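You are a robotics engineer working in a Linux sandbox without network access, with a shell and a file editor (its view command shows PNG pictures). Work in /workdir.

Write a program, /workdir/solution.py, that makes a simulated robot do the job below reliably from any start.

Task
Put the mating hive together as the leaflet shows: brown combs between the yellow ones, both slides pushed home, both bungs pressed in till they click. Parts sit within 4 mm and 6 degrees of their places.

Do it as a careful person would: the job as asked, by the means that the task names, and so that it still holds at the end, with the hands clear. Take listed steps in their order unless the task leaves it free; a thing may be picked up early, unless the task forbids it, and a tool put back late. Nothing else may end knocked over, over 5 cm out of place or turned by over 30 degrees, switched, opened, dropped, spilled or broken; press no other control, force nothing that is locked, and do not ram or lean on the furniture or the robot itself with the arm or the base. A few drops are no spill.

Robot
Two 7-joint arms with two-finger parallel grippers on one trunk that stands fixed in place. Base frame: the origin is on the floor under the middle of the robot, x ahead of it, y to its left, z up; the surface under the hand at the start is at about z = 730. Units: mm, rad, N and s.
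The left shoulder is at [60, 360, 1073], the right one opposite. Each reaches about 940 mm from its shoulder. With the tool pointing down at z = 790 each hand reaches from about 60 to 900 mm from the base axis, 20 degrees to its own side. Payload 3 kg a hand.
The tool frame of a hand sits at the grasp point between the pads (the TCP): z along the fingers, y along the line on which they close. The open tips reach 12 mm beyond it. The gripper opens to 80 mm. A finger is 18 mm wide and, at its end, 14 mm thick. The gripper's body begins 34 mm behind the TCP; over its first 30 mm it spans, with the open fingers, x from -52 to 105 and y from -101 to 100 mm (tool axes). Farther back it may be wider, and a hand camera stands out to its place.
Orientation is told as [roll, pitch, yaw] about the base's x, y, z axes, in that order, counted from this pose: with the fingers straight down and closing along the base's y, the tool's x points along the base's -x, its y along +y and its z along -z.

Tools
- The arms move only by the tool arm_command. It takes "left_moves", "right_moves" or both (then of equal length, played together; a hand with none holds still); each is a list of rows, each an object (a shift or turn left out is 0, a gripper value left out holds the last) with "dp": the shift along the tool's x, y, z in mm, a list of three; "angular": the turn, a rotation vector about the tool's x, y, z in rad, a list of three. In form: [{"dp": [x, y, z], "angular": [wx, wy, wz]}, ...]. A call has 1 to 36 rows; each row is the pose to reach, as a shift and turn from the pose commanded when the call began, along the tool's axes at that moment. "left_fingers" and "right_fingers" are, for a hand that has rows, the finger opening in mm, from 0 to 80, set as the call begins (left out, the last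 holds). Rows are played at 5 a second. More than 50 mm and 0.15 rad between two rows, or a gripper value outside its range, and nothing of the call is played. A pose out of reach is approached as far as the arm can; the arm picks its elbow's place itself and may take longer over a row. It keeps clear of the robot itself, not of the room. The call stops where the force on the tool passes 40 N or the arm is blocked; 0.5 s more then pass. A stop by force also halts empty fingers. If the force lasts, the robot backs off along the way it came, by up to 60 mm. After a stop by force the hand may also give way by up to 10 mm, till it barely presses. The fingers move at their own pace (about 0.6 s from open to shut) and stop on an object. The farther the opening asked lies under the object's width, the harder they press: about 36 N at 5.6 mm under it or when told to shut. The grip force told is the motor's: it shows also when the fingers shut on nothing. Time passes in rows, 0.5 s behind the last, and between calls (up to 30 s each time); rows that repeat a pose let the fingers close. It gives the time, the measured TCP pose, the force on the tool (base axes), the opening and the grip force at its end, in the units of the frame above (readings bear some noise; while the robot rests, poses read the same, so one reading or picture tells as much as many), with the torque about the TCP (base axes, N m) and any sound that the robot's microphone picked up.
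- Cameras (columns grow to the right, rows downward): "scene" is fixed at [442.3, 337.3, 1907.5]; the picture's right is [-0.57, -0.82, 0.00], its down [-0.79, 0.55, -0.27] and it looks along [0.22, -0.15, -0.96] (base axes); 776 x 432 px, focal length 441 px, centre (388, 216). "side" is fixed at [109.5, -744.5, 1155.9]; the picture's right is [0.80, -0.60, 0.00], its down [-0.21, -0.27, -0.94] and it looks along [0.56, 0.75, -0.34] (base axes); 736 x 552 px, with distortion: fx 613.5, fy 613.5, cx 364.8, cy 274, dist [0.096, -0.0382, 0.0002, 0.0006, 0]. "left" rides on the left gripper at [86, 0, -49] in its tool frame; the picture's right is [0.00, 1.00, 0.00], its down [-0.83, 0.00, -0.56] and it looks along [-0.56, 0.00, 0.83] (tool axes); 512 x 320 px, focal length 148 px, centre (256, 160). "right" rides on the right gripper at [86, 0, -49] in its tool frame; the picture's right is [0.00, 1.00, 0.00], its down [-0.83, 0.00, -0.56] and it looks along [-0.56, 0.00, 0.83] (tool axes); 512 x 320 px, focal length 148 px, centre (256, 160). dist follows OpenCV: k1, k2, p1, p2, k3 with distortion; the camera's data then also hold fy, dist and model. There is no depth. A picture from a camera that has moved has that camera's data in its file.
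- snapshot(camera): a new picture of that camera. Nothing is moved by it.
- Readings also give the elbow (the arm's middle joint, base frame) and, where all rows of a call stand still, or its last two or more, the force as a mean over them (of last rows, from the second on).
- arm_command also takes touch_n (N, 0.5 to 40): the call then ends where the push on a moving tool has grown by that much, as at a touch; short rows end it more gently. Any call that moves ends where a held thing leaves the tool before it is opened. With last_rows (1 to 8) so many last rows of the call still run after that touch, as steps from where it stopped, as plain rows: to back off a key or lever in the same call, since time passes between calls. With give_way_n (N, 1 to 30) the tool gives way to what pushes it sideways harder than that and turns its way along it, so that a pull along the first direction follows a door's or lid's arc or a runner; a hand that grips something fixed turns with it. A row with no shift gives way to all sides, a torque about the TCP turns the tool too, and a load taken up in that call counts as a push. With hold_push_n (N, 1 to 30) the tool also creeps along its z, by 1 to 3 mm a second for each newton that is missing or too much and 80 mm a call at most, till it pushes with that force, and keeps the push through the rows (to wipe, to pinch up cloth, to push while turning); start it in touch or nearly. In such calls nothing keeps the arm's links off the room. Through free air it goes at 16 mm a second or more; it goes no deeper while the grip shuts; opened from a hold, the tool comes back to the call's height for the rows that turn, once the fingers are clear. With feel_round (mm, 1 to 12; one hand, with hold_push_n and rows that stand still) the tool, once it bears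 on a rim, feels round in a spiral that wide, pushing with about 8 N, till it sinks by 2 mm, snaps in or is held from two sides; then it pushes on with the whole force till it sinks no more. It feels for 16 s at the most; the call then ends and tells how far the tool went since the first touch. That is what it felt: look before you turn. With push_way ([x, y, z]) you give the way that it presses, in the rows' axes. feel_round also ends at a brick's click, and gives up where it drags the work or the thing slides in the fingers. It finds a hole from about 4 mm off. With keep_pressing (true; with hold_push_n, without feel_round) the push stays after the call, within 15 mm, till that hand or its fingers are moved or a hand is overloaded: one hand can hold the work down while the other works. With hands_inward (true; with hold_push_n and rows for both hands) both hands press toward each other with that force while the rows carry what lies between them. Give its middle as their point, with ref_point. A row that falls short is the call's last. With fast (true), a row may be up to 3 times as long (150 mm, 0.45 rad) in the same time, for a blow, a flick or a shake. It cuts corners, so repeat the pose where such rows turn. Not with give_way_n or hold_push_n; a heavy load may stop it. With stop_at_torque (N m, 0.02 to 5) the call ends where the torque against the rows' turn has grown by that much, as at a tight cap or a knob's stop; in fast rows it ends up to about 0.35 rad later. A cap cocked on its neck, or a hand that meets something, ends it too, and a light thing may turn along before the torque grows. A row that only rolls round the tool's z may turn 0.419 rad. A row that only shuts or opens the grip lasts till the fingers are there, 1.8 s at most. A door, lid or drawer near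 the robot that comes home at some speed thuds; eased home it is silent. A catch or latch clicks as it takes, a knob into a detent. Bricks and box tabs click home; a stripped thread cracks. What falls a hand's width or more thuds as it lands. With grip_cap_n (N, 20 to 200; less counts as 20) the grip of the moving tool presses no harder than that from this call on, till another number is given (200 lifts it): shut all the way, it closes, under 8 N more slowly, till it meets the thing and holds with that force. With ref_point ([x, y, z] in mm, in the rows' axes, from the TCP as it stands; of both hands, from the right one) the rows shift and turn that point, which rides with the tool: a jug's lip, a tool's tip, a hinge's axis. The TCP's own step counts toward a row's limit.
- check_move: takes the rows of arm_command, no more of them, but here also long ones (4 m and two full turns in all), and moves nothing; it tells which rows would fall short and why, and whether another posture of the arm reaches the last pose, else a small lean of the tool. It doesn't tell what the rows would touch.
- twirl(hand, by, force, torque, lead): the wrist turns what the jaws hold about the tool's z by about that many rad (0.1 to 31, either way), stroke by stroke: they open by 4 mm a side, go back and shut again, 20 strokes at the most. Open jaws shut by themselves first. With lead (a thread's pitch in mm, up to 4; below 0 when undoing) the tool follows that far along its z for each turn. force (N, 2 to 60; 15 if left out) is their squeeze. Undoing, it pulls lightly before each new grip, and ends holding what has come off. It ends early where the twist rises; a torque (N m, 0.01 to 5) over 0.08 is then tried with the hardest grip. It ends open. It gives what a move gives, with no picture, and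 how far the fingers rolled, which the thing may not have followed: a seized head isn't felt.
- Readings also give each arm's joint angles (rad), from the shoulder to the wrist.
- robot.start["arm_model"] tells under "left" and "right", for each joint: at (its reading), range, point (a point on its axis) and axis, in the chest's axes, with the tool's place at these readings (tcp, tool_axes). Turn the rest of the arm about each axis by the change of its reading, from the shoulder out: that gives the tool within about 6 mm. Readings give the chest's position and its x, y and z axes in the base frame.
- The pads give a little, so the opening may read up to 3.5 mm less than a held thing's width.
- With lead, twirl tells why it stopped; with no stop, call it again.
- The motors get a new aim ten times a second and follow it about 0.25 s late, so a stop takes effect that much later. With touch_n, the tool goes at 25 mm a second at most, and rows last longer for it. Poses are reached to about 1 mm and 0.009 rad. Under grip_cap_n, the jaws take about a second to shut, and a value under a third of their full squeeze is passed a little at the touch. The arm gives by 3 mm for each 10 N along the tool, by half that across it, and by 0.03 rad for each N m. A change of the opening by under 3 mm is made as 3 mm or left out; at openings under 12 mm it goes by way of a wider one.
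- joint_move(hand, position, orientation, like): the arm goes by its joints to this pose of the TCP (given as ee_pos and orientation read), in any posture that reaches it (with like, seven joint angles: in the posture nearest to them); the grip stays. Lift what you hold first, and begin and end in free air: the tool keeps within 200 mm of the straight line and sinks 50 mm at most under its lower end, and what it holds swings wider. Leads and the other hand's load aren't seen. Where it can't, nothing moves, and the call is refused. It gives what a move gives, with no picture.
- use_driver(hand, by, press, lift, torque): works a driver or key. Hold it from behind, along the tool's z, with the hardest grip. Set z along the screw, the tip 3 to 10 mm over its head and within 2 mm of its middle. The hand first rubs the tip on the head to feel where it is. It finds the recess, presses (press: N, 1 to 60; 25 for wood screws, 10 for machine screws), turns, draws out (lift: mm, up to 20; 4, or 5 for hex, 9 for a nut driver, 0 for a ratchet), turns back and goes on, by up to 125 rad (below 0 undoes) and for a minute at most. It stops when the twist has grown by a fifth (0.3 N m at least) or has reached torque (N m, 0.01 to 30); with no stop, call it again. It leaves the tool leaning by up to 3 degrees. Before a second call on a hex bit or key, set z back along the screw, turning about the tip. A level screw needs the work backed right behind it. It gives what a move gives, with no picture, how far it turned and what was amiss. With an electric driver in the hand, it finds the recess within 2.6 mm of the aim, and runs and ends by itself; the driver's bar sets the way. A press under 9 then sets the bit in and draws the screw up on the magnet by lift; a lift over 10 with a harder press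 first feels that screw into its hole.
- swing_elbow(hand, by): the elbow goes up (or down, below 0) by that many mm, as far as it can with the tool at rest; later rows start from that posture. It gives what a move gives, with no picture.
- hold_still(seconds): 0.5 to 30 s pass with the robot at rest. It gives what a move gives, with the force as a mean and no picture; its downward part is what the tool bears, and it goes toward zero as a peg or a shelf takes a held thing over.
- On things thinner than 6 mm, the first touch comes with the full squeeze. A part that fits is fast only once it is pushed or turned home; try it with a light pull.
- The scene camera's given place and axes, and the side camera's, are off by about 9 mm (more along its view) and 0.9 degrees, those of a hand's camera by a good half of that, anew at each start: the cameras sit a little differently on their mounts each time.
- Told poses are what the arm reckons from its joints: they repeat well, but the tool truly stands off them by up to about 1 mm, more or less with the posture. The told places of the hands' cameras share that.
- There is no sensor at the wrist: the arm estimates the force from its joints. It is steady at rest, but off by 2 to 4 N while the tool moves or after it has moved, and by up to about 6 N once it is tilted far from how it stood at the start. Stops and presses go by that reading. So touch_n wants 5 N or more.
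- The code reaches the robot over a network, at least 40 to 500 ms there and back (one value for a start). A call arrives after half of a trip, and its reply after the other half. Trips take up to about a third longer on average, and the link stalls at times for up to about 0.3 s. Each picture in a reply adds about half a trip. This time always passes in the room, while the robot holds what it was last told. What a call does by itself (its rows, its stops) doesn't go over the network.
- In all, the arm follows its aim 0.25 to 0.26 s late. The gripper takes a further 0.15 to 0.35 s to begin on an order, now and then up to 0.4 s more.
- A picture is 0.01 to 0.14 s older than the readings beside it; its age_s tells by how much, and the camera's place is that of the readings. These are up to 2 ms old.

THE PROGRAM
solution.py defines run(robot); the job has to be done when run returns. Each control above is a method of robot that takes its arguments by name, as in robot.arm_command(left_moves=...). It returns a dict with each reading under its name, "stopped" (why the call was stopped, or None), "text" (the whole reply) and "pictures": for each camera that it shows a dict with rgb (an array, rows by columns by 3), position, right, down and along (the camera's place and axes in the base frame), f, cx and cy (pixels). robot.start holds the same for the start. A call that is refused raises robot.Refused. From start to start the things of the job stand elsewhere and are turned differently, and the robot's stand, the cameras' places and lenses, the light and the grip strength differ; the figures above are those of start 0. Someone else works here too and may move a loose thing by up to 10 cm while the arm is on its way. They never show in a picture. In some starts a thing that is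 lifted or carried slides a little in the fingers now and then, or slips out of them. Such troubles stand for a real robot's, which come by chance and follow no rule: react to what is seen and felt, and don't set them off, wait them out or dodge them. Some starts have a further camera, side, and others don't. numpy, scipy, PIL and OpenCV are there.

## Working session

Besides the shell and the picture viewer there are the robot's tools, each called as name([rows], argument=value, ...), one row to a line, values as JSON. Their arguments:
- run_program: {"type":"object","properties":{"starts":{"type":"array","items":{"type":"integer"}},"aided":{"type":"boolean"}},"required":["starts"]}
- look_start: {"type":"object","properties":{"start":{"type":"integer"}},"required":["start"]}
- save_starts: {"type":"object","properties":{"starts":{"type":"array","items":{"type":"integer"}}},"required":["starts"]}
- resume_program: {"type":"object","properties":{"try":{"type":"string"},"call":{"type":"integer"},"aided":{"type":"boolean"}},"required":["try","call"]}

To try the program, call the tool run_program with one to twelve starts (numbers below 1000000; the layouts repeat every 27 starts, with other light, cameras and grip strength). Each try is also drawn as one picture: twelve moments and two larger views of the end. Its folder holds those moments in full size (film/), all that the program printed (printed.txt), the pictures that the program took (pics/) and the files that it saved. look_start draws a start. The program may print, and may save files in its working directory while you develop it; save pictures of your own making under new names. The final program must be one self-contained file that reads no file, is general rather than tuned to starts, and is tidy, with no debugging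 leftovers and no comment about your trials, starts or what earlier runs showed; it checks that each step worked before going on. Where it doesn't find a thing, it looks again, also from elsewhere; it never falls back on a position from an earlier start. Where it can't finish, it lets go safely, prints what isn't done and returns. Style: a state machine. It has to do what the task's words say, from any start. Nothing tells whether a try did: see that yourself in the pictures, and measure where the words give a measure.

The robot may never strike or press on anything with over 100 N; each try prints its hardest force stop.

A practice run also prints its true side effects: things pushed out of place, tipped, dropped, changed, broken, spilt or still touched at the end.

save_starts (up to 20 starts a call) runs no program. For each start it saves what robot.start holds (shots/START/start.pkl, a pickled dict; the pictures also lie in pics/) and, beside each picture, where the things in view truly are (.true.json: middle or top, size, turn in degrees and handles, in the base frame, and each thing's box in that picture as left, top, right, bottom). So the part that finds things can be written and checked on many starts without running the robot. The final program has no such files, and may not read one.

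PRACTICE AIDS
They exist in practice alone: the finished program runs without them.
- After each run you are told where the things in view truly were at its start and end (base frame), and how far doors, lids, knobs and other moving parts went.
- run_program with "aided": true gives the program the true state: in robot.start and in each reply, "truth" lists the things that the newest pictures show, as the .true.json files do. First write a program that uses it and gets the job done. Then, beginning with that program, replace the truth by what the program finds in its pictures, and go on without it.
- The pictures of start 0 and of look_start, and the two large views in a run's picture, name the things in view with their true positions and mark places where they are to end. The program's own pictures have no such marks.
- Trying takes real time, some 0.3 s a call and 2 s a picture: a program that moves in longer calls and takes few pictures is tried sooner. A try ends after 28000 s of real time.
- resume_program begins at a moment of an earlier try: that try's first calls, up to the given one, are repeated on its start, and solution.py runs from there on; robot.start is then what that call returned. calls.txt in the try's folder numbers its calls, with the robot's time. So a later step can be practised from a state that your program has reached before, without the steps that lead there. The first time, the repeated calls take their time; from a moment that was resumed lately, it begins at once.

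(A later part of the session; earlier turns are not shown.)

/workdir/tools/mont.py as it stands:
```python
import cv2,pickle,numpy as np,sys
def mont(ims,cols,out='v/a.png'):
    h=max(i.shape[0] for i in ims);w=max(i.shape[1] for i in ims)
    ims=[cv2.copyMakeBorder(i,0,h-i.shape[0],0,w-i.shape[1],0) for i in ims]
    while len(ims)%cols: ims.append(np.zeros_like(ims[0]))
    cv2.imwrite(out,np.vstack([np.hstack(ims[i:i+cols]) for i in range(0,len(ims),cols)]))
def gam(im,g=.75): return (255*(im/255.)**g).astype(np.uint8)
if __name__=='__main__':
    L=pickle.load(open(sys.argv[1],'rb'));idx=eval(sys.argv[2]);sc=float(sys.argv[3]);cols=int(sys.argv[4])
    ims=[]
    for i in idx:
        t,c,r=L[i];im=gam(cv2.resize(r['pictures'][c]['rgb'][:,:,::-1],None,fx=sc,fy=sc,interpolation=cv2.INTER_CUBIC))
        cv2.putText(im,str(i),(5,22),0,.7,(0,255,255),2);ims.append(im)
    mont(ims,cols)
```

```bash
cd /workdir; cat src/a_geom.py src/c_fit.py
```

```text
"""Assembles the mating hive in the order of its leaflet.

Every part has a small polyhedral model.  The parts are found by colour in the
cameras' pictures, measured by fitting the models' edges, gripped in a way that
is both within reach and clear of the neighbours, guided in under the eyes of
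both hand cameras, and measured again where they sit.  Units: mm, N, degrees.
"""
import itertools
from collections import Counter, namedtuple
from enum import Enum, auto
from functools import partial

import cv2
import numpy as np
from scipy.sparse import csr_matrix
from scipy.sparse.csgraph import dijkstra
from scipy.spatial import ConvexHull
from scipy.spatial.transform import Rotation

HANDS = ("left", "right")
TABLE = 730.0
UP = np.array([0.0, 0.0, 1.0])


# ------------------------------------------------------------------ geometry

def shift(x=0.0, y=0.0, z=0.0):
    T = np.eye(4)
    T[:3, 3] = x, y, z
    return T


def turn(axis, degrees):
    T = np.eye(4)
    i, j = {"x": (1, 2), "y": (2, 0), "z": (0, 1)}[axis]
    T[i, i] = T[j, j] = np.cos(np.radians(degrees))
    T[j, i] = np.sin(np.radians(degrees))
    T[i, j] = -T[j, i]
    return T


def frame(position, axes):
    T = shift(*position)
    T[:3, :3] = Rotation.from_matrix(axes).as_matrix()
    return T


def twist(step):
    """The pose for a shift step[:3] and a rotation vector step[3:] (rad)."""
    T = shift(*step[:3])
    T[:3, :3] = Rotation.from_rotvec(step[3:]).as_matrix()
    return T


def untwist(T):
    return np.r_[T[:3, 3], Rotation.from_matrix(T[:3, :3]).as_rotvec()]


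def inverse(T):
    return np.linalg.inv(T)


def apply(T, points):
    return np.asarray(points, float) @ T[:3, :3].T + T[:3, 3]


def unit(v):
    v = np.asarray(v, float)
    return v / np.maximum(np.linalg.norm(v, axis=-1, keepdims=True), 1e-9)


def on_table(x, y, yaw):
    return shift(x, y, TABLE) @ turn("z", yaw)


def yaw_of(T):
    return np.degrees(np.arctan2(T[1, 0], T[0, 0]))


def lean_of(T):
    return np.degrees(np.arccos(np.clip(T[2, 2], -1, 1)))


def wrap(degrees):
    return (degrees + 180) % 360 - 180


def apart(A, B):
    """Distance and angle between two poses."""
    cosine = (np.trace(A[:3, :3].T @ B[:3, :3]) - 1) / 2
    return np.linalg.norm(A[:3, 3] - B[:3, 3]), np.degrees(np.arccos(np.clip(cosine, -1, 1)))


def between(A, B, share):
    """The pose that share of the way from A to B."""
    turned = A @ twist(np.r_[0, 0, 0, untwist(inverse(A) @ B)[3:] * share])
    return frame(A[:3, 3] + (B[:3, 3] - A[:3, 3]) * share, turned[:3, :3])


def box(colour, x, y, z):
    return colour, np.array(list(itertools.product(x, y, z)), float)


def prism(colour, axis, span, outline):
    """A convex outline drawn out along one axis."""
    return colour, np.array([np.insert(np.array(p, float), axis, s) for s in span for p in outline])


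def disc(colour, x, y, radius, z, sides=20):
    a = np.arange(sides) * 2 * np.pi / sides
    return prism(colour, 2, z, np.c_[x + radius * np.cos(a), y + radius * np.sin(a)])


def mirrored(axis, *solids):
    flip = np.where(np.arange(3) == axis, -1, 1)
    return list(solids) + [(colour, corners * flip) for colour, corners in solids]


class Shape:
    """A union of convex solids, each of one colour, with points along its edges and on its faces."""

    def __init__(self, solids, spacing=3.0):
        self.solids = [corners for _, corners in solids]
        self.corners = np.vstack(self.solids)
        self.low, self.high = self.corners.min(0), self.corners.max(0)
        self.middle, self.radius = (self.low + self.high) / 2, np.linalg.norm(self.high - self.low) / 2
        self.colours = np.array([COLOURS.index(colour) for colour, _ in solids])
        faces, edges, skin, first = [], [], [], 0
        for _, corners in solids:
            planes = []
            for plane in ConvexHull(corners).equations:
                if all(plane[:3] @ known[:3] < 0.99999 for known in planes):
                    planes.append(plane)
            planes = np.array(planes)
            touch = abs(corners @ planes[:, :3].T + planes[:, 3]) < 0.02
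            for i, j in itertools.combinations(range(len(corners)), 2):
                shared = np.flatnonzero(touch[i] & touch[j])
                if len(shared) >= 2:
                    count = max(1, int(np.linalg.norm(corners[i] - corners[j]) / spacing))
                    edges += [(first + i, first + j, (k + 0.5) / count, *planes[shared[:2], :3].ravel())
                              for k in range(count)]
            skin += [self._face_points(corners[touch[:, k]], planes, k, len(faces)) for k in range(len(planes))]
            faces.append(planes)
            first += len(corners)
        self.planes = np.vstack(faces)
        self.starts = np.cumsum([0] + [len(planes) for planes in faces[:-1]])
        self.owner = np.repeat(np.arange(len(faces)), [len(planes) for planes in faces])
        edges = np.array(edges)
        a, b = self.corners[edges[:, 0].astype(int)], self.corners[edges[:, 1].astype(int)]
        points = a + (b - a) * edges[:, 2:3]
        sides = edges[:, 3:].reshape(-1, 2, 3)
        bare = (self.distance(points + 0.3 * unit(sides.sum(1))) > 0.02)
        self.edge_source = edges[bare, :3]
        self.edge_points, self.edge_ways, self.edge_sides = points[bare], unit(b - a)[bare], sides[bare]
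        self.edge_lots = (np.arange(bare.sum()) * 0.618034) % 1
        self.spacing = spacing
        skin = np.vstack(skin)
        skin = skin[self.distance(skin[:, :3] + 0.5 * skin[:, 3:6]) > 0.1]
        self.skin, self.skin_normals = skin[:, :3], skin[:, 3:6]
        self.skin_colours = self.colours[skin[:, 6].astype(int)]
        self.shell = np.vstack([self.corners, self.edge_points[self.edge_lots < 0.4], self.skin[::3]])

    @staticmethod
    def _face_points(corners, planes, k, solid, pitch=7.0):
        normal, middle = planes[k, :3], corners.mean(0)
        u = unit(np.cross(normal, np.eye(3)[np.argmin(abs(normal))]))
        v = np.cross(normal, u)
        grid = []
        for way in (u, v):
            reach = (corners - middle) @ way
            count = max(1, round(np.ptp(reach) / pitch))
            grid.append(reach.min() + (np.arange(count) + 0.5) / count * np.ptp(reach))
        points = np.array([middle + a * u + b * v for a in grid[0] for b in grid[1]])
        points = points[(points @ planes[:, :3].T + planes[:, 3]).max(1) < 0.05]
        return np.c_[points, np.tile(np.r_[normal, solid], (len(points), 1))]

    def distance(self, points):
        """Signed distance of points from the shape; never more than the true one."""
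        heights = points @ self.planes[:, :3].T + self.planes[:, 3]
        return np.maximum.reduceat(heights, self.starts, axis=1).min(1)

    def cast(self, origin, ways):
        """For rays from one origin: the range to the first hit (inf for none) and the face hit."""
        ways = np.where(abs(ways) < 1e-9, 1e-9, ways)
        near, far = (self.low - origin) / ways, (self.high - origin) / ways
        leave = np.maximum(near, far).min(1)
        rays = np.flatnonzero((np.minimum(near, far).max(1) <= leave) & (leave > 0))
        reach, face = np.full(len(ways), np.inf), np.zeros(len(ways), int)
        if len(rays):
            slope = (ways[rays] @ self.planes[:, :3].T).astype(np.float32)
            slope[slope == 0] = 1e-9
            t = -(self.planes[:, :3] @ origin + self.planes[:, 3]).astype(np.float32) / slope
            entries = np.where(slope < 0, t, -np.inf)
            enter = np.maximum.reduceat(entries, self.starts, axis=1)
            leave = np.minimum.reduceat(np.where(slope > 0, t, np.inf), self.starts, axis=1)
            enter[(enter > leave) | (enter <= 0)] = np.inf
            solid = enter.argmin(1)
            reach[rays] = enter[np.arange(len(rays)), solid]
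            face[rays] = np.where(self.owner == solid[:, None], entries, -np.inf).argmax(1)
        return reach, face


# -------------------------------------------------------------------- seeing

class View:
    """One picture, its camera, and where the hands were when it was taken."""

    def __init__(self, camera, picture, mounts, tools, openings):
        self.camera, self.mounts, self.tools, self.openings = camera, mounts, tools, openings
        self.rgb = cv2.GaussianBlur(np.asarray(picture["rgb"], np.float32), (0, 0), 0.5)
        self.told = frame(picture["position"], np.array([picture[k] for k in ("right", "down", "along")]).T)
        self.f, self.centre = picture["f"], np.array([picture["cx"], picture["cy"]]) - 0.5
        self.size = np.array(self.rgb.shape[1::-1])
        self._paints = None

    @property
    def pose(self):
        return self.told @ self.mounts[self.camera]

    def project(self, points):
        """Pixels of base-frame points, and which of them lie in the picture."""
        local = apply(inverse(self.pose), points)
        pixels = local[..., :2] / np.maximum(local[..., 2:], 1) * self.f + self.centre
        return pixels, (local[..., 2] > 15) & ((pixels > 3) & (pixels < self.size - 4)).all(-1)

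    def rays(self, pixels):
        return unit(np.c_[(pixels - self.centre) / self.f, np.ones(len(pixels))] @ self.pose[:3, :3].T)

    def place(self, thing):
        return self.tools[thing.hand] @ thing.pose if thing.hand else thing.pose

    def cast(self, things, pixels):
        """Range, colour and surface normal that the models predict at these pixels."""
        origin, ways = self.pose[:3, 3], self.rays(pixels)
        reach = (TABLE - origin[2]) / np.minimum(ways[:, 2], -1e-6)
        ground = origin + ways * reach[:, None]
        bench = (abs(ground[:, 0] - 900) < 360) & (abs(ground[:, 1]) < 560)
        colour, normal = np.where(bench, COLOURS.index("table"), COLOURS.index("any")), np.tile(UP, (len(ways), 1))
        reach += 10
        bodies = [(thing.shape, self.place(thing)) for thing in things]
        for hand in HANDS:
            bodies += hand_bodies(self.tools[hand], self.openings[hand], hand != self.camera)
        for shape, pose in bodies:
            t, face = shape.cast(apply(inverse(pose), origin), ways @ pose[:3, :3])
            hit = t < reach
            reach[hit], colour[hit] = t[hit], shape.colours[shape.owner[face[hit]]]
            normal[hit] = shape.planes[face[hit], :3] @ pose[:3, :3].T
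        return reach, colour, normal

    @property
    def paints(self):
        """For each pixel: how likely each paint is, then the log brightness, then whether no hand hides it."""
        if self._paints is None:
            coarse = np.stack(np.meshgrid(*(np.arange(1.5, n, 4) for n in self.size)), -1)
            colour = self.cast([], coarse.reshape(-1, 2))[1].reshape(coarse.shape[:2])
            free = cv2.erode((colour != ROBOT).astype(np.float32), np.ones((3, 3)))
            logs = np.log(self.rgb + 6) @ TO_PAINT.astype(np.float32)
            bench = read(logs, coarse)[(colour == 0) & (free > 0)]
            typical = np.array([4.2, 0.46, -0.47])
            for width in (0.15, 0.08, 0.05, 0.05):
                weight = np.exp(-0.5 * (((bench - typical) / [6 * width, width, 1.5 * width]) ** 2).sum(1))
                typical = (weight @ bench + typical) / (weight.sum() + 1)
            logs -= typical
            odds = np.stack([np.exp(-0.5 * (((logs - np.float32(mean)) / np.float32(spread)) ** 2).sum(2))
                             for mean, spread in PAINTS.values()], 2)
            rivals = odds[..., :COLOURS.index("brown")].sum(2, keepdims=True) + 0.01
            free = cv2.resize(free, tuple(self.size), interpolation=cv2.INTER_NEAREST)
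            self._paints = [np.ascontiguousarray(layer) for layer in
                            np.dstack([np.minimum(odds / rivals, 1), logs[..., 0], free]).transpose(2, 0, 1)]
        return self._paints


def read(image, pixels):
    """Interpolated values of an image at pixels (an array of rows by columns by 2)."""
    return cv2.remap(image, pixels.astype(np.float32), None, cv2.INTER_LINEAR, borderMode=cv2.BORDER_REPLICATE)


def hue_weighted(contrast):
    """Shade changes brightness but hardly the hue, so the hue counts for more."""
    grey = contrast.mean(-1, keepdims=True)
    return grey + 2.5 * (contrast - grey)


class Edges:
    """The model edges of one thing that a view should show, and the picture's edges next to each."""

    def __init__(self, view, thing, things, span):
        self.view, self.thing = view, thing
        shape, pose, eye = thing.shape, view.place(thing), view.pose[:3, 3]
        points = apply(pose, shape.edge_points)
        pixels, inside = view.project(points)
        along = view.project(apply(pose, shape.edge_points + 0.1 * shape.edge_ways))[0] - pixels
        facing = np.einsum("nkj,nj->nk", shape.edge_sides, apply(inverse(pose), eye) - shape.edge_points) > 0
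        sharp = (shape.edge_sides[:, 0] * shape.edge_sides[:, 1]).sum(1) < 0.85
        pitch = np.linalg.norm(along, axis=1) * 10 * shape.spacing
        index = np.flatnonzero(inside & facing.any(1) & (sharp | ~facing.all(1)) & (shape.edge_lots * 3 < pitch))
        across = unit(along[index]) @ np.array([[0, 1], [-1, 0]])
        pixels = pixels[index]
        reach, colour, normal = view.cast(things, np.vstack([pixels - 0.8 * across, pixels + 0.8 * across, pixels]))
        reach, colour, normal = reach.reshape(3, -1), colour.reshape(3, -1), normal.reshape(3, -1, 3)
        depth = np.linalg.norm(points[index] - eye, axis=1)
        differ = (colour[0] != colour[1]) | ((normal[0] * normal[1]).sum(1) < 0.85)
        keep = (reach[2] > depth - 1.0) & (reach[:2].max(0) > depth - 8) & differ & (colour != ROBOT).all(0)
        self.index, self.across, self.pixels = index[keep], across[keep], pixels[keep]
        self.points, self.colours = shape.edge_points[self.index], colour[:2, keep]
        self.trust = np.where(self.colours[0] != self.colours[1], 1.0, 0.5)
        if len(self.index):
            self._search(span)

    def _search(self, span):
        steps = np.arange(-span - 1.5, span + 1.6, 0.5)
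        line = self.pixels[:, None] + steps[:, None] * self.across[:, None]
        along = (self.across @ np.array([[0, -1], [1, 0]]))[:, None]
        profile = sum(read(self.view.rgb, line + k * along) for k in (-1, 0, 1)) / 3
        rise = profile[:, 4:] + profile[:, 3:-1] - profile[:, 1:-3] - profile[:, :-4]
        contrast = hue_weighted(rise / (2 * profile.mean(1, keepdims=True) + 30))
        strength = np.linalg.norm(contrast, axis=2)
        expected = hue_weighted(TINTS[self.colours[1]] - TINTS[self.colours[0]])
        known = np.nan_to_num(np.linalg.norm(expected, axis=1)) > 0.2
        agree = np.einsum("nsc,nc->ns", unit(contrast), unit(np.nan_to_num(expected)))
        merit = strength / (strength + 0.15) * np.where(known[:, None], np.clip(0.55 + agree, 0.08, 1), 0.8)
        before, here, after = strength[:, :-2], strength[:, 1:-1], strength[:, 2:]
        merit = np.where((here > before) & (here >= after) & (here > 0.04), merit[:, 1:-1], 0)
        place = steps[3:-3] + 0.25 * np.clip((before - after) / np.minimum(before - 2 * here + after, -1e-9), -1, 1)
        best = np.argsort(-merit, axis=1)[:, :5]
        self.merits, self.offsets = np.take_along_axis(merit, best, 1), np.take_along_axis(place, best, 1)

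    def pull(self, blur):
        """How far each model edge should move across itself (px), how sure that is, and its slopes."""
        view, thing = self.view, self.thing
        to_camera = inverse(view.pose) @ view.place(thing)
        local = apply(to_camera, self.points)
        pixels = local[:, :2] / local[:, 2:] * view.f + view.centre
        misses = self.offsets - ((pixels - self.pixels) * self.across).sum(1, keepdims=True)
        odds = self.merits ** 2 * np.exp(-0.5 * (misses / blur) ** 2)
        total = odds.sum(1)
        miss = (odds * misses).sum(1) / (total + 1e-12)
        slope = np.c_[self.across, -(self.across * local[:, :2]).sum(1) / local[:, 2]] * view.f / local[:, 2:]
        own = slope @ to_camera[:3, :3]
        by_pose = np.c_[own, np.cross(self.points - thing.shape.middle, own)]
        return miss, self.trust * total / (total + 0.12), by_pose, -np.c_[slope, np.cross(local, slope)]


def stiffness(pose, shift_spread, turn_spread):
    """A prior on a pose, in its own axes, from spreads (mm, degrees) along and about the outer axes."""
    axes = np.kron(np.eye(2), pose[:3, :3])
    spread = np.r_[np.broadcast_to(shift_spread, 3), np.radians(np.broadcast_to(turn_spread, 3))]
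    return axes.T @ np.diag(spread ** -2.0) @ axes


def fit(priors, views, things, spans=(6, 3, 2), cameras=()):
    """Moves the things in priors (thing: stiffness), and the named cameras' mounts, onto the pictures' edges."""
    loose = list(priors)
    centres = [shift(*thing.shape.middle) for thing in loose]
    anchors = [inverse(thing.pose @ centre) for thing, centre in zip(loose, centres)]
    slot = {key: slice(6 * k, 6 * k + 6) for k, key in enumerate(loose + list(cameras))}
    mounts = views[0].mounts
    for span in spans:
        groups = [Edges(view, thing, things, span) for view in views for thing in loose]
        groups = [group for group in groups if len(group.index)]
        for blur in np.geomspace(span / 2, max(span / 5, 0.6), 6):
            A, b = np.zeros((6 * len(slot), 6 * len(slot))), np.zeros(6 * len(slot))
            for thing, anchor, centre in zip(loose, anchors, centres):
                A[slot[thing], slot[thing]] = priors[thing]
                b[slot[thing]] = -priors[thing] @ untwist(anchor @ thing.pose @ centre)
            for camera in cameras:
                A[slot[camera], slot[camera]] = stiffness(np.eye(4), 5, 0.6)
                b[slot[camera]] = -A[slot[camera], slot[camera]] @ untwist(mounts[camera])
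            for group in groups:
                miss, weight, slopes, by_camera = group.pull(blur)
                where = np.r_[slot[group.thing]]
                if group.view.camera in cameras:
                    slopes, where = np.c_[slopes, by_camera], np.r_[where, slot[group.view.camera]]
                weighted = slopes.T * weight / (2 * blur) ** 2
                A[np.ix_(where, where)] += weighted @ slopes
                b[where] += weighted @ miss
            step = np.linalg.solve(A, b)
            for thing, centre in zip(loose, centres):
                thing.pose = thing.pose @ centre @ twist(step[slot[thing]]) @ inverse(centre)
            for camera in cameras:
                mounts[camera] = mounts[camera] @ twist(step[slot[camera]])
    for thing in loose:
        grade(thing, [group for group in groups if group.thing is thing])


def grade(thing, groups):
    """Notes how many of a thing's edges should show, what share of them does, and that share for the worst direction."""
    expected, met = np.zeros((2, 3, 3))
    for group in groups:
        _, weight, slopes, _ = group.pull(0.8)
        ways = unit(slopes[:, :3])
        expected += ways.T * group.trust @ ways
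        met += ways.T * weight @ ways
    thing.seen = np.trace(expected)
    thing.match = np.trace(met) / max(thing.seen, 8)
    thing.weakest = np.linalg.eigvals(np.linalg.solve(expected + 6 * np.eye(3), met + 3 * np.eye(3))).real.min()
```

```bash
cd /workdir; cat src/d_find.py
```

```text
# ------------------------------------------------------------------- finding

CELL = 4.0
MAP_X, MAP_Y = np.arange(440, 1240, CELL), np.arange(-800, 800, CELL)
TELLING = [COLOURS.index(name) for name in ("blue", "red", "green", "white", "wood", "brown")]
MAIN_PAINT = {"body": "blue", "roof": "red", "gate": "red", "grid": "green", "floor": "white", "feeder": "white",
              "leaflet": "white", "crown": "wood", "foundation": "wood", "comb": "brown"}
HALF_TURN = turn("z", 180)
GATE_RESTS = (90.0, -69.0)


def resting(kind, attitude, height=0.0):
    """The pose of a part in that attitude, its middle over the origin and its lowest corner at that height."""
    shape = SHAPES[kind]
    pose = attitude @ shift(*-shape.middle)
    return shift(z=height - apply(pose, shape.corners)[:, 2].min()) @ pose


def about(point, rotation):
    return shift(*point) @ rotation @ shift(*-np.asarray(point, float))


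def loose(thing):
    """The prior for a thing that may have shifted on what it stands on."""
    if thing.rests:
        return stiffness(thing.pose, (10, 10, 0.05), (0.03, 0.03, 5))
    if thing.host:
        return stiffness(thing.pose, (2, 2, 1), 1.5)
    return stiffness(thing.pose, (8, 8, 4), 8)


def paint_match(thing, views, things):
    """The share of a thing's visible faces that show their paint, each paint counting alike."""
    shape, tally = thing.shape, np.zeros((len(COLOURS), 2))
    for view in views:
        pose, eye = view.place(thing), view.pose[:3, 3]
        points, normals = apply(pose, shape.skin), shape.skin_normals @ pose[:3, :3].T
        pixels, inside = view.project(points)
        inside &= (normals * unit(eye - points)).sum(1) > 0.25
        inside &= np.isin(shape.skin_colours, TELLING) & (
            (shape.skin_colours != COLOURS.index("wood")) | (normals[:, 2] > 0.5))
        index = np.flatnonzero(inside)
        index = index[view.cast(things, pixels[index])[0] > np.linalg.norm(points[index] - eye, axis=1) - 1]
        for colour in np.unique(shape.skin_colours[index]):
            mine = pixels[index[shape.skin_colours[index] == colour]]
            tally[colour] += read(view.paints[colour], mine[None]).sum(), len(mine)
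    weight = np.minimum(tally[:, 1], 10)
    return float((weight @ (tally[:, 0] / np.maximum(tally[:, 1], 1)) + 0.5) / (weight.sum() + 1))


def credit(thing):
    """How well the pictures bear a fitted thing out."""
    return (thing.match + thing.weakest) * thing.paint ** 0.5 * thing.seen ** 0.15 * (1 + 0.1 * thing.rests) if thing else 0


def nearest_views(views, thing, count):
    """The views that show the thing from nearest."""
    def remoteness(view):
        middle = apply(view.place(thing), thing.shape.middle)
        return np.linalg.norm(view.pose[:3, 3] - middle) / view.f + 10 * (not view.project(middle)[1])

    return sorted(views, key=remoteness)[:count]


class Finder:
    """Searches the bench for things, leaving out what the things already known account for."""

    def __init__(self, views, known=()):
        self.views, self.known, self.layers = views, [], {}
        self.open = [view.paints[-1].copy() for view in views]
        for thing in known:
            self.account_for(thing)

    def account_for(self, thing):
        self.known.append(thing)
        self.layers = {}
        for view, mask in zip(self.views, self.open):
            for corners in thing.shape.solids:
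                points = apply(view.place(thing), corners)
                if apply(inverse(view.pose), points)[:, 2].min() > 5:
                    outline = cv2.convexHull(np.clip(view.project(points)[0], -9999, 9999).round().astype(np.int32))
                    cv2.fillConvexPoly(mask, outline, 0)
                    cv2.polylines(mask, [outline], True, 0, 3)

    def _sample(self, channel, height, cell=CELL, fill=1):
        """One channel of every view on a level plane, with gaps up to fill px closed, and how much each view counts."""
        axes = [np.arange(axis[0], axis[-1] + CELL, cell) for axis in (MAP_X, MAP_Y)]
        grid = np.stack(np.meshgrid(*axes, [TABLE + height], indexing="ij"), -1)[:, :, 0]
        for view, mask in zip(self.views, self.open):
            pixels, inside = view.project(grid)
            way = view.pose[:3, 3] - grid
            steepness = way[..., 2] ** 2 / np.einsum("ijk,ijk->ij", way, way)
            image = cv2.morphologyEx(view.paints[channel], cv2.MORPH_CLOSE, np.ones((fill, fill)))
            yield read(image, pixels), read(mask, pixels) * inside * steepness ** 2

    def _layer(self, colour, height, fill):
        step = 8 if fill == 1 else 16
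        key = colour, step * round(height / step), CELL, fill
        if key not in self.layers:
            samples = list(self._sample(*key))
            layer = sum(value * weight for value, weight in samples) / (sum(weight for _, weight in samples) + 0.02)
            self.layers[key] = np.pad(layer.astype(np.float32), 70)
        return self.layers[key]

    @staticmethod
    def _template(shape, rest, colour):
        """Points that should show the paint (weight over zero), and points round them that shouldn't."""
        def topmost(points):
            ways = unit(points - [0, 0, 1e4])
            reach, face = shape.cast(apply(inverse(rest), [0, 0, 1e4]), ways @ rest[:3, :3])
            return 1e4 + reach * ways[:, 2], np.where(np.isfinite(reach), shape.colours[shape.owner[face]], -1)

        points = apply(rest, shape.skin)
        on_top = (shape.skin_normals @ rest[2, :3] > 0.3) & (topmost(points)[0] < points[:, 2] + 1)
        groups = [(points[on_top & (shape.skin_colours == colour)], 1.0)]
        if COLOURS[colour] != "wood":
            groups.append((points[shape.skin_colours == colour], 1.0))
        template = []
        for inner, weight in groups:
            outer = np.vstack([inner + step for step in ((11, 0, 0), (-11, 0, 0), (0, 11, 0), (0, -11, 0))])
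            outer = outer[(topmost(outer)[1] != colour) | (topmost(outer)[0] < outer[:, 2] - 50)]
            for group, sign in ((inner, 1), (outer, -0.8)):
                group = group[np.random.default_rng(0).permutation(len(group))[:60]]
                template += [(*point, sign / len(group) / len(groups)) for point in group]
        return np.array(template)

    def guesses(self, kind, rest, near=None, count=2):
        """The poses, with their scores, at which the thing's main paint shows best."""
        colour = COLOURS.index(MAIN_PAINT[kind])
        template = self._template(SHAPES[kind], rest, colour)
        layers = [self._layer(colour, z, 21 if kind == "leaflet" else 1) for z in template[:, 2]]
        radius = np.hypot(template[:, 0], template[:, 1]).max()
        yaws = np.linspace(-180, 180, 4 * int(np.clip(radius / 6, 6, 24)), endpoint=False)
        scores = np.zeros((len(yaws), len(MAP_X), len(MAP_Y)), np.float32)
        for score, yaw in zip(scores, yaws):
            cells = np.round(apply(turn("z", yaw), template[:, :3])[:, :2] / CELL).astype(int) + 70
            for (i, j), layer, weight in zip(cells, layers, template[:, 3].astype(np.float32)):
                score += weight * layer[i:i + len(MAP_X), j:j + len(MAP_Y)]
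        if near is not None:
            scores[:, np.hypot(MAP_X[:, None] - near[0], MAP_Y - near[1]) > near[2]] = -1
        found = []
        for _ in range(count):
            k, i, j = np.unravel_index(scores.argmax(), scores.shape)
            found.append((float(scores[k, i, j]), on_table(MAP_X[i], MAP_Y[j], yaws[k]) @ rest))
            scores[abs(wrap(yaws - yaws[k])) < 40, max(i - 6, 0):i + 7, max(j - 6, 0):j + 7] = -1
        return found

    def discs(self, height, count=6):
        """Where a bung's head at that height shows best: a disc that is brighter than its rim all round."""
        total, weights = 0, 0
        ways = [(np.cos(a), np.sin(a)) for a in np.arange(12) * np.pi / 6]
        corks = self._sample(COLOURS.index("cork"), height, 2.0)
        for (bright, weight), (cork, _) in zip(self._sample(len(PAINTS), height, 2.0), corks):
            bright = cv2.GaussianBlur(bright, (0, 0), 0.8)
            rim = sum(np.tanh((np.roll(bright, (round(6.5 * c), round(6.5 * s)), (0, 1))
                               - np.roll(bright, (round(10.5 * c), round(10.5 * s)), (0, 1))) / 0.08) for c, s in ways)
            weight = cv2.erode(weight, np.ones((17, 17)))
            total, weights = total + weight * rim / 12 * np.minimum(3 * cv2.blur(cork, (9, 9)), 1), weights + weight
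        score = total / (weights + 0.3)
        found = []
        for _ in range(count):
            i, j = np.unravel_index(score.argmax(), score.shape)
            found.append((float(score[i, j]), on_table(MAP_X[0] + 2 * i, MAP_Y[0] + 2 * j, 0)))
            score[max(i - 12, 0):i + 13, max(j - 12, 0):j + 13] = -1
        return found

    def best(self, candidates, spans=(6, 3)):
        """The candidate that holds best once it is fitted, or None if none holds."""
        for thing in candidates:
            views = nearest_views(self.views, thing, 5)
            fit({thing: loose(thing)}, views, self.known + [thing], spans)
            thing.paint = paint_match(thing, views, self.known + [thing])
        return max((thing for thing in candidates if thing.match > 0.3 and thing.paint + thing.weakest > 0.65),
                   default=None, key=credit)

    def candidates(self, kind, attitude=np.eye(4), height=0.0, near=None, count=2):
        """Things of that kind and attitude, at the places where their paint shows best."""
        guesses = self.guesses(kind, resting(kind, attitude, height), near, count)
        return [Thing(kind, pose, rests=height == 0) for score, pose in guesses if score > max(0.6 * guesses[0][0], 0.08)]

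    def find(self, kind, near=None):
        """One thing of that kind that isn't known yet, or None."""
        if kind == "bung":
            spots = [pose for score, pose in self.discs(22.7) if score > 0.5]
            return self.best([Thing(kind, pose, rests=True) for pose in spots
                              if near is None or np.hypot(*(pose[:2, 3] - near[:2])) < near[2]][:3], spans=(3, 2))
        if kind in ("rack", "block"):
            guest, slots = ("foundation", RACK_SLOTS) if kind == "rack" else ("grid", BLOCK_SLOTS)
            guests = self.candidates(guest, height=slots[0][2, 3], near=near, count=2)
            return self.best([Thing(kind, guest.pose @ inverse(slot), rests=True) for guest in guests for slot in slots],
                             spans=(8, 5, 3))
        if kind == "gate":
            found = [thing for angle in GATE_RESTS for thing in self.candidates(kind, turn("y", angle), near=near)]
            found += [thing for angle in (-45, 45) for thing in self.candidates(kind, turn("y", angle), 0.5, near, 1)]
            found = [Thing(kind, about(thing.middle, turn("z", angle)) @ thing.pose, thing.rests)
                     for thing in found for angle in (0, 90, 180, 270)]
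            return self.best(found + self.slotted(kind), spans=(5, 3, 2))
        if kind == "grid":
            return self.best(self.slotted(kind))
        found = self.candidates(kind, near=near, count=3 if kind in ("leaflet", "feeder") else 2)
        if kind == "body":
            found += [Thing(kind, thing.pose @ HALF_TURN, rests=True) for thing in found]
        return self.best(found, spans=(12, 6, 3) if kind == "leaflet" else (6, 4, 2))

    def slotted(self, kind):
        """Candidates for a thin part that stands in the slotted block."""
        return [Thing(kind, block.pose @ slot @ flip, host=block) for block in self.known if block.kind == "block"
                for slot in BLOCK_SLOTS for flip in (np.eye(4), HALF_TURN)[:1 + (kind == "gate")]]

    def frames(self, rack):
        """The five frames in the rack: the two palest are the yellow ones."""
        frames = [Thing("foundation", rack.pose @ slot, host=rack) for slot in RACK_SLOTS]
        frames.sort(key=lambda one: paint_match(one, nearest_views(self.views, one, 4), self.known + [one]))
        return [Thing("comb", one.pose, host=rack) for one in frames[:3]] + frames[3:]


def identify(views):
    """All the things that these views of the whole bench show; they also calibrate the hand cameras."""
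    large = ("roof", "body", "floor", "crown")
    for kinds in (large, large + ("rack", "block", "grid", "gate", "leaflet", "feeder", "bung", "bung")):
        finder = Finder(views)
        for kind in kinds:
            thing = finder.find(kind)
            if thing:
                for found in (finder.frames(thing) if kind == "rack" else []) + [thing]:
                    finder.account_for(found)
        standing = [thing for thing in finder.known if thing.kind in large + ("feeder", "rack", "block")]
        fit({thing: loose(thing) for thing in standing}, views, finder.known, (6, 4, 2) if kinds is large else (3, 2), HANDS)
    return finder.known
```

```bash
cd /workdir; cat dev/ed.py dev/lib.py dev/cases.py; cat dev/sm dev/lg; ls runs | tail -30; grep -h "miss comb\|miss found" runs/024_start*/log.txt | head -40
```

```text
def edit(p,*pairs):
    p='/workdir/'+p;s=open(p).read()
    for a,b in zip(pairs[::2],pairs[1::2]):
        assert s.count(a)==1,(s.count(a),a)
        s=s.replace(a,b)
    open(p,'w').write(s)
import sys,pickle,time,glob,json,os
sys.path.insert(0,'/workdir/tools')
for _f in sorted(glob.glob('/workdir/src/[a-y]*.py')): exec(compile(open(_f).read(),_f,'exec'))
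from mont import mont,gam
def fmt(T): return '(%.1f %.1f %.1f y%.1f l%.1f)'%(*T[:3,3],yaw_of(T),lean_of(T))
KIND={'hive body':'body','floor slide':'floor','entrance slide':'gate','queen grid':'grid','syrup feeder':'feeder','foundation frame':'foundation','comb frame':'comb','crown board':'crown','hive roof':'roof','cork bung':'bung','slotted block':'block','frame rack':'rack'}
def from_truth(L):
    out=[]
    for t in L:
        if t['name'] not in KIND: continue
        k=KIND[t['name']];R=turn('z',t['yaw'])@turn('y',-t['tilt'] if k=='gate' and t['tilt']<5 else t['tilt'] if k=='grid' else 0)
        if k=='gate' and t['tilt']>5: R=turn('z',t['yaw'])@turn('y',t['tilt']*(1 if t['tilt']>80 else -1))
        out.append(Thing(k,shift(*t['centre'])@R@shift(*-SHAPES[k].middle)))
    return out
def truth(s):
    T={}
    for f in sorted(glob.glob(f'/workdir/shots/{s%27}/pics/*.true.json')):
        for t in json.load(open(f))['things']: T[(t['name'],tuple(t['centre']))]=t
    return from_truth(T.values())
def load_views(path,keep_mounts=False):
    L=pickle.load(open(path,'rb'));m={c:np.eye(4) for c in HANDS+('scene',)};V=[]
    for e in L:
        T=e['told'];v=View(e['camera'],dict(rgb=e['rgb'],position=T[:3,3],right=T[:3,0],down=T[:3,1],along=T[:3,2],f=e['f'],cx=e['centre'][0]+.5,cy=e['centre'][1]+.5),e['mounts'] if keep_mounts else m,e['tools'],e['openings']);v.e=e;V.append(v)
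    return V
def start_views(s):
    st=pickle.load(open(f'/workdir/shots/{s}/start.pkl','rb'))
    class R: start=st
    a=Arms(R)
    return [View(c,st['pictures'][c],a.mounts,{h:a.tool(h) for h in HANDS},{h:80 for h in HANDS}) for c in('left','right','scene')]
def overlay(view,groups,sc=3,crop=None):
    im=gam(cv2.resize(np.clip(view.rgb,0,255).astype('u1')[:,:,::-1],None,fx=sc,fy=sc,interpolation=cv2.INTER_CUBIC))
    allp=[]
    for g in groups:
        if g.view is not view: continue
        px=view.project(apply(view.place(g.thing),g.points))[0];w=g.pull(.8)[1]/g.trust;allp.append(px)
        for p,a in zip(px,w): cv2.circle(im,tuple(np.round(((p+.5)*sc-.5)*16).astype(int)),12,(0,255,0) if a>.4 else (255,0,255),-1,cv2.LINE_AA,4)
    if crop and allp:
        p=np.vstack(allp);a=np.maximum(p.min(0)-crop,0)*sc;b=(p.max(0)+crop)*sc;im=im[int(a[1]):int(b[1]),int(a[0]):int(b[0])]
    return im
def draw(view,things,sc=2,crop=None):
    G=[Edges(view,t,things,2) for t in things];return overlay(view,[g for g in G if len(g.index)],sc,crop)
def thaw(L):
    th=[Thing(k,p,r) for k,p,r,_,_ in L]
    for t,e in zip(th,L): t.host=None if e[3] is None else th[e[3]];t.hand=e[4]
    return th
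def rundir(r): return glob.glob('/workdir/runs/%s*'%r)[0] if not os.path.isdir('/workdir/runs/'+r) else '/workdir/runs/'+r
def lv(r,n):
    e=pickle.load(open(rundir(r)+'/views/%d.pkl'%n,'rb'));T=e['told']
    v=View(e['camera'],dict(rgb=e['rgb'],position=T[:3,3],right=T[:3,0],down=T[:3,1],along=T[:3,2],f=e['f'],cx=e['centre'][0]+.5,cy=e['centre'][1]+.5),e['mounts'],e['tools'],e['openings']);v.e=e;v.things=thaw(e['things']);v.n=n;return v
exec(open('/workdir/dev/lib.py').read())
import re
def cases(pat,kinds=None,states=None):
    for d in sorted(glob.glob('/workdir/runs/'+pat)):
        r=d.split('/')[-1];st=step=hand=None;seen=set()
        for l in open(d+'/log.txt'):
            m=re.match(r'([A-Z_]+) \[(.*)\]',l)
            if m:st,step=m[1],m[2]
            m=re.match(r'   plan \w+ (\w+)',l)
            if m:hand=m[1]
            m=re.match(r'   see v(\[.*?\]) (\w+)(\(held\))? ',l)
            if m and (not kinds or m[2] in kinds) and (not states or st in states):
                key=(st,step,m[2])
                if key in seen:continue
                seen.add(key);yield dict(run=r,ns=eval(m[1]),kind=m[2],held=bool(m[3]),state=st,step=step,hand=hand)
def setup(c):
    V=[lv(c['run'],n) for n in c['ns']];th=V[0].things;tool=V[0].tools[c['hand']]
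    t=min((t for t in th if t.kind==c['kind'] and bool(t.hand)==c['held']),key=lambda t:np.linalg.norm(apply(V[0].place(t),t.shape.middle)-tool[:3,3]))
    U=[u for v in V for u in v.e['truth'] if KIND.get(u['name'])==t.kind];m=apply(V[0].place(t),t.shape.middle)
    u=min(U,key=lambda u:np.linalg.norm(m-u['centre'])) if U else None
    if u and np.linalg.norm(m-u['centre'])>12:u=None
    return V,th,t,u,tool
#!/usr/bin/env python
import sys,glob,re
for d in sorted(glob.glob('/workdir/runs/%s*'%sys.argv[1]),key=lambda d:int(d.split('start')[1])):
    L=open(d+'/log.txt').read().splitlines();st='';out=[];last=None;end=''
    for l in L:
        m=re.match(r'([A-Z_]+) \[(.*)\] (#\d+) (\d+s)',l)
        if m:
            end=m[1]+m[3]+' '+m[4]
            if m[1]!='RECOVER':st=m[1]+m[3]
        elif re.match(r'[a-z][a-z 0-9]*: ',l):
            t=re.sub(r'the (left|right) arm stopped: (stopped in row \d+ \(\w+ hand\): )?','',l);t=re.sub('the force on the tool changed.*','TOUCH',t);t=re.sub(';.*','',t)
            key=(st.split('#')[0],t)
            if key==last: out[-1]+='+'
            else: out.append(st+' '+t)
            last=key
        elif l.startswith(('SKIP','Not done','   found','   NOTE')) or 'Error' in l: out.append(l.strip()[:110]);last=None
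    print('==',d.split('/')[-1],end);[print('  ',o[:150]) for o in out[:int(sys.argv[2]) if len(sys.argv)>2 else 25]]
#!/bin/bash
# dev/lg RUN FROM [N]: log without the plain moves
awk -v n=$2 '/^[A-Z]+ \[/{split($0,a,"#");split(a[2],b," ");if(b[1]>=n)p=1} p' /workdir/runs/$1*/log.txt | grep -v "r  \[.*op[0-9.]* $\|_fingers': 80" | sed "s/'//g;s/left_//;s/right_//" | cut -c1-200 | head -${3:-100}
014_start28
014_start29
014_start34
014_start36
014_start37
014_start38
014_start41
014_start47
014_start50
014_start53
015_start10
016_start0
017_start0
018_start0
019_start0
019_start13
019_start16
019_start25
019_start4
019_start6
019_start8
019_start9
020_start16
021_start0
022_start0
023_start0
024_start0
024_start13
024_start6
024_start9
   miss comb out -0.3 aside 0.7 deg 0.5 True
   miss comb out -0.2 aside 0.9 deg 0.2 True
   miss comb out 4.1 aside 0.7 deg 1.1 False
   miss comb out -0.2 aside 0.8 deg 0.5 True
   miss comb out 3.3 aside 1.5 deg 1.2 False
   miss comb out 3.3 aside 1.1 deg 0.8 False
   miss comb out -0.3 aside 1.2 deg 0.4 True
   miss comb out 3.4 aside 1.7 deg 1.4 False
   miss comb out 3.2 aside 1.1 deg 0.8 False
   miss comb out 0.4 aside 0.5 deg 0.3 True
   miss comb out 4.6 aside 4.1 deg 2.8 False
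   miss comb out 0.4 aside 0.5 deg 0.3 True
   miss comb out 0.4 aside 0.5 deg 0.3 True
```

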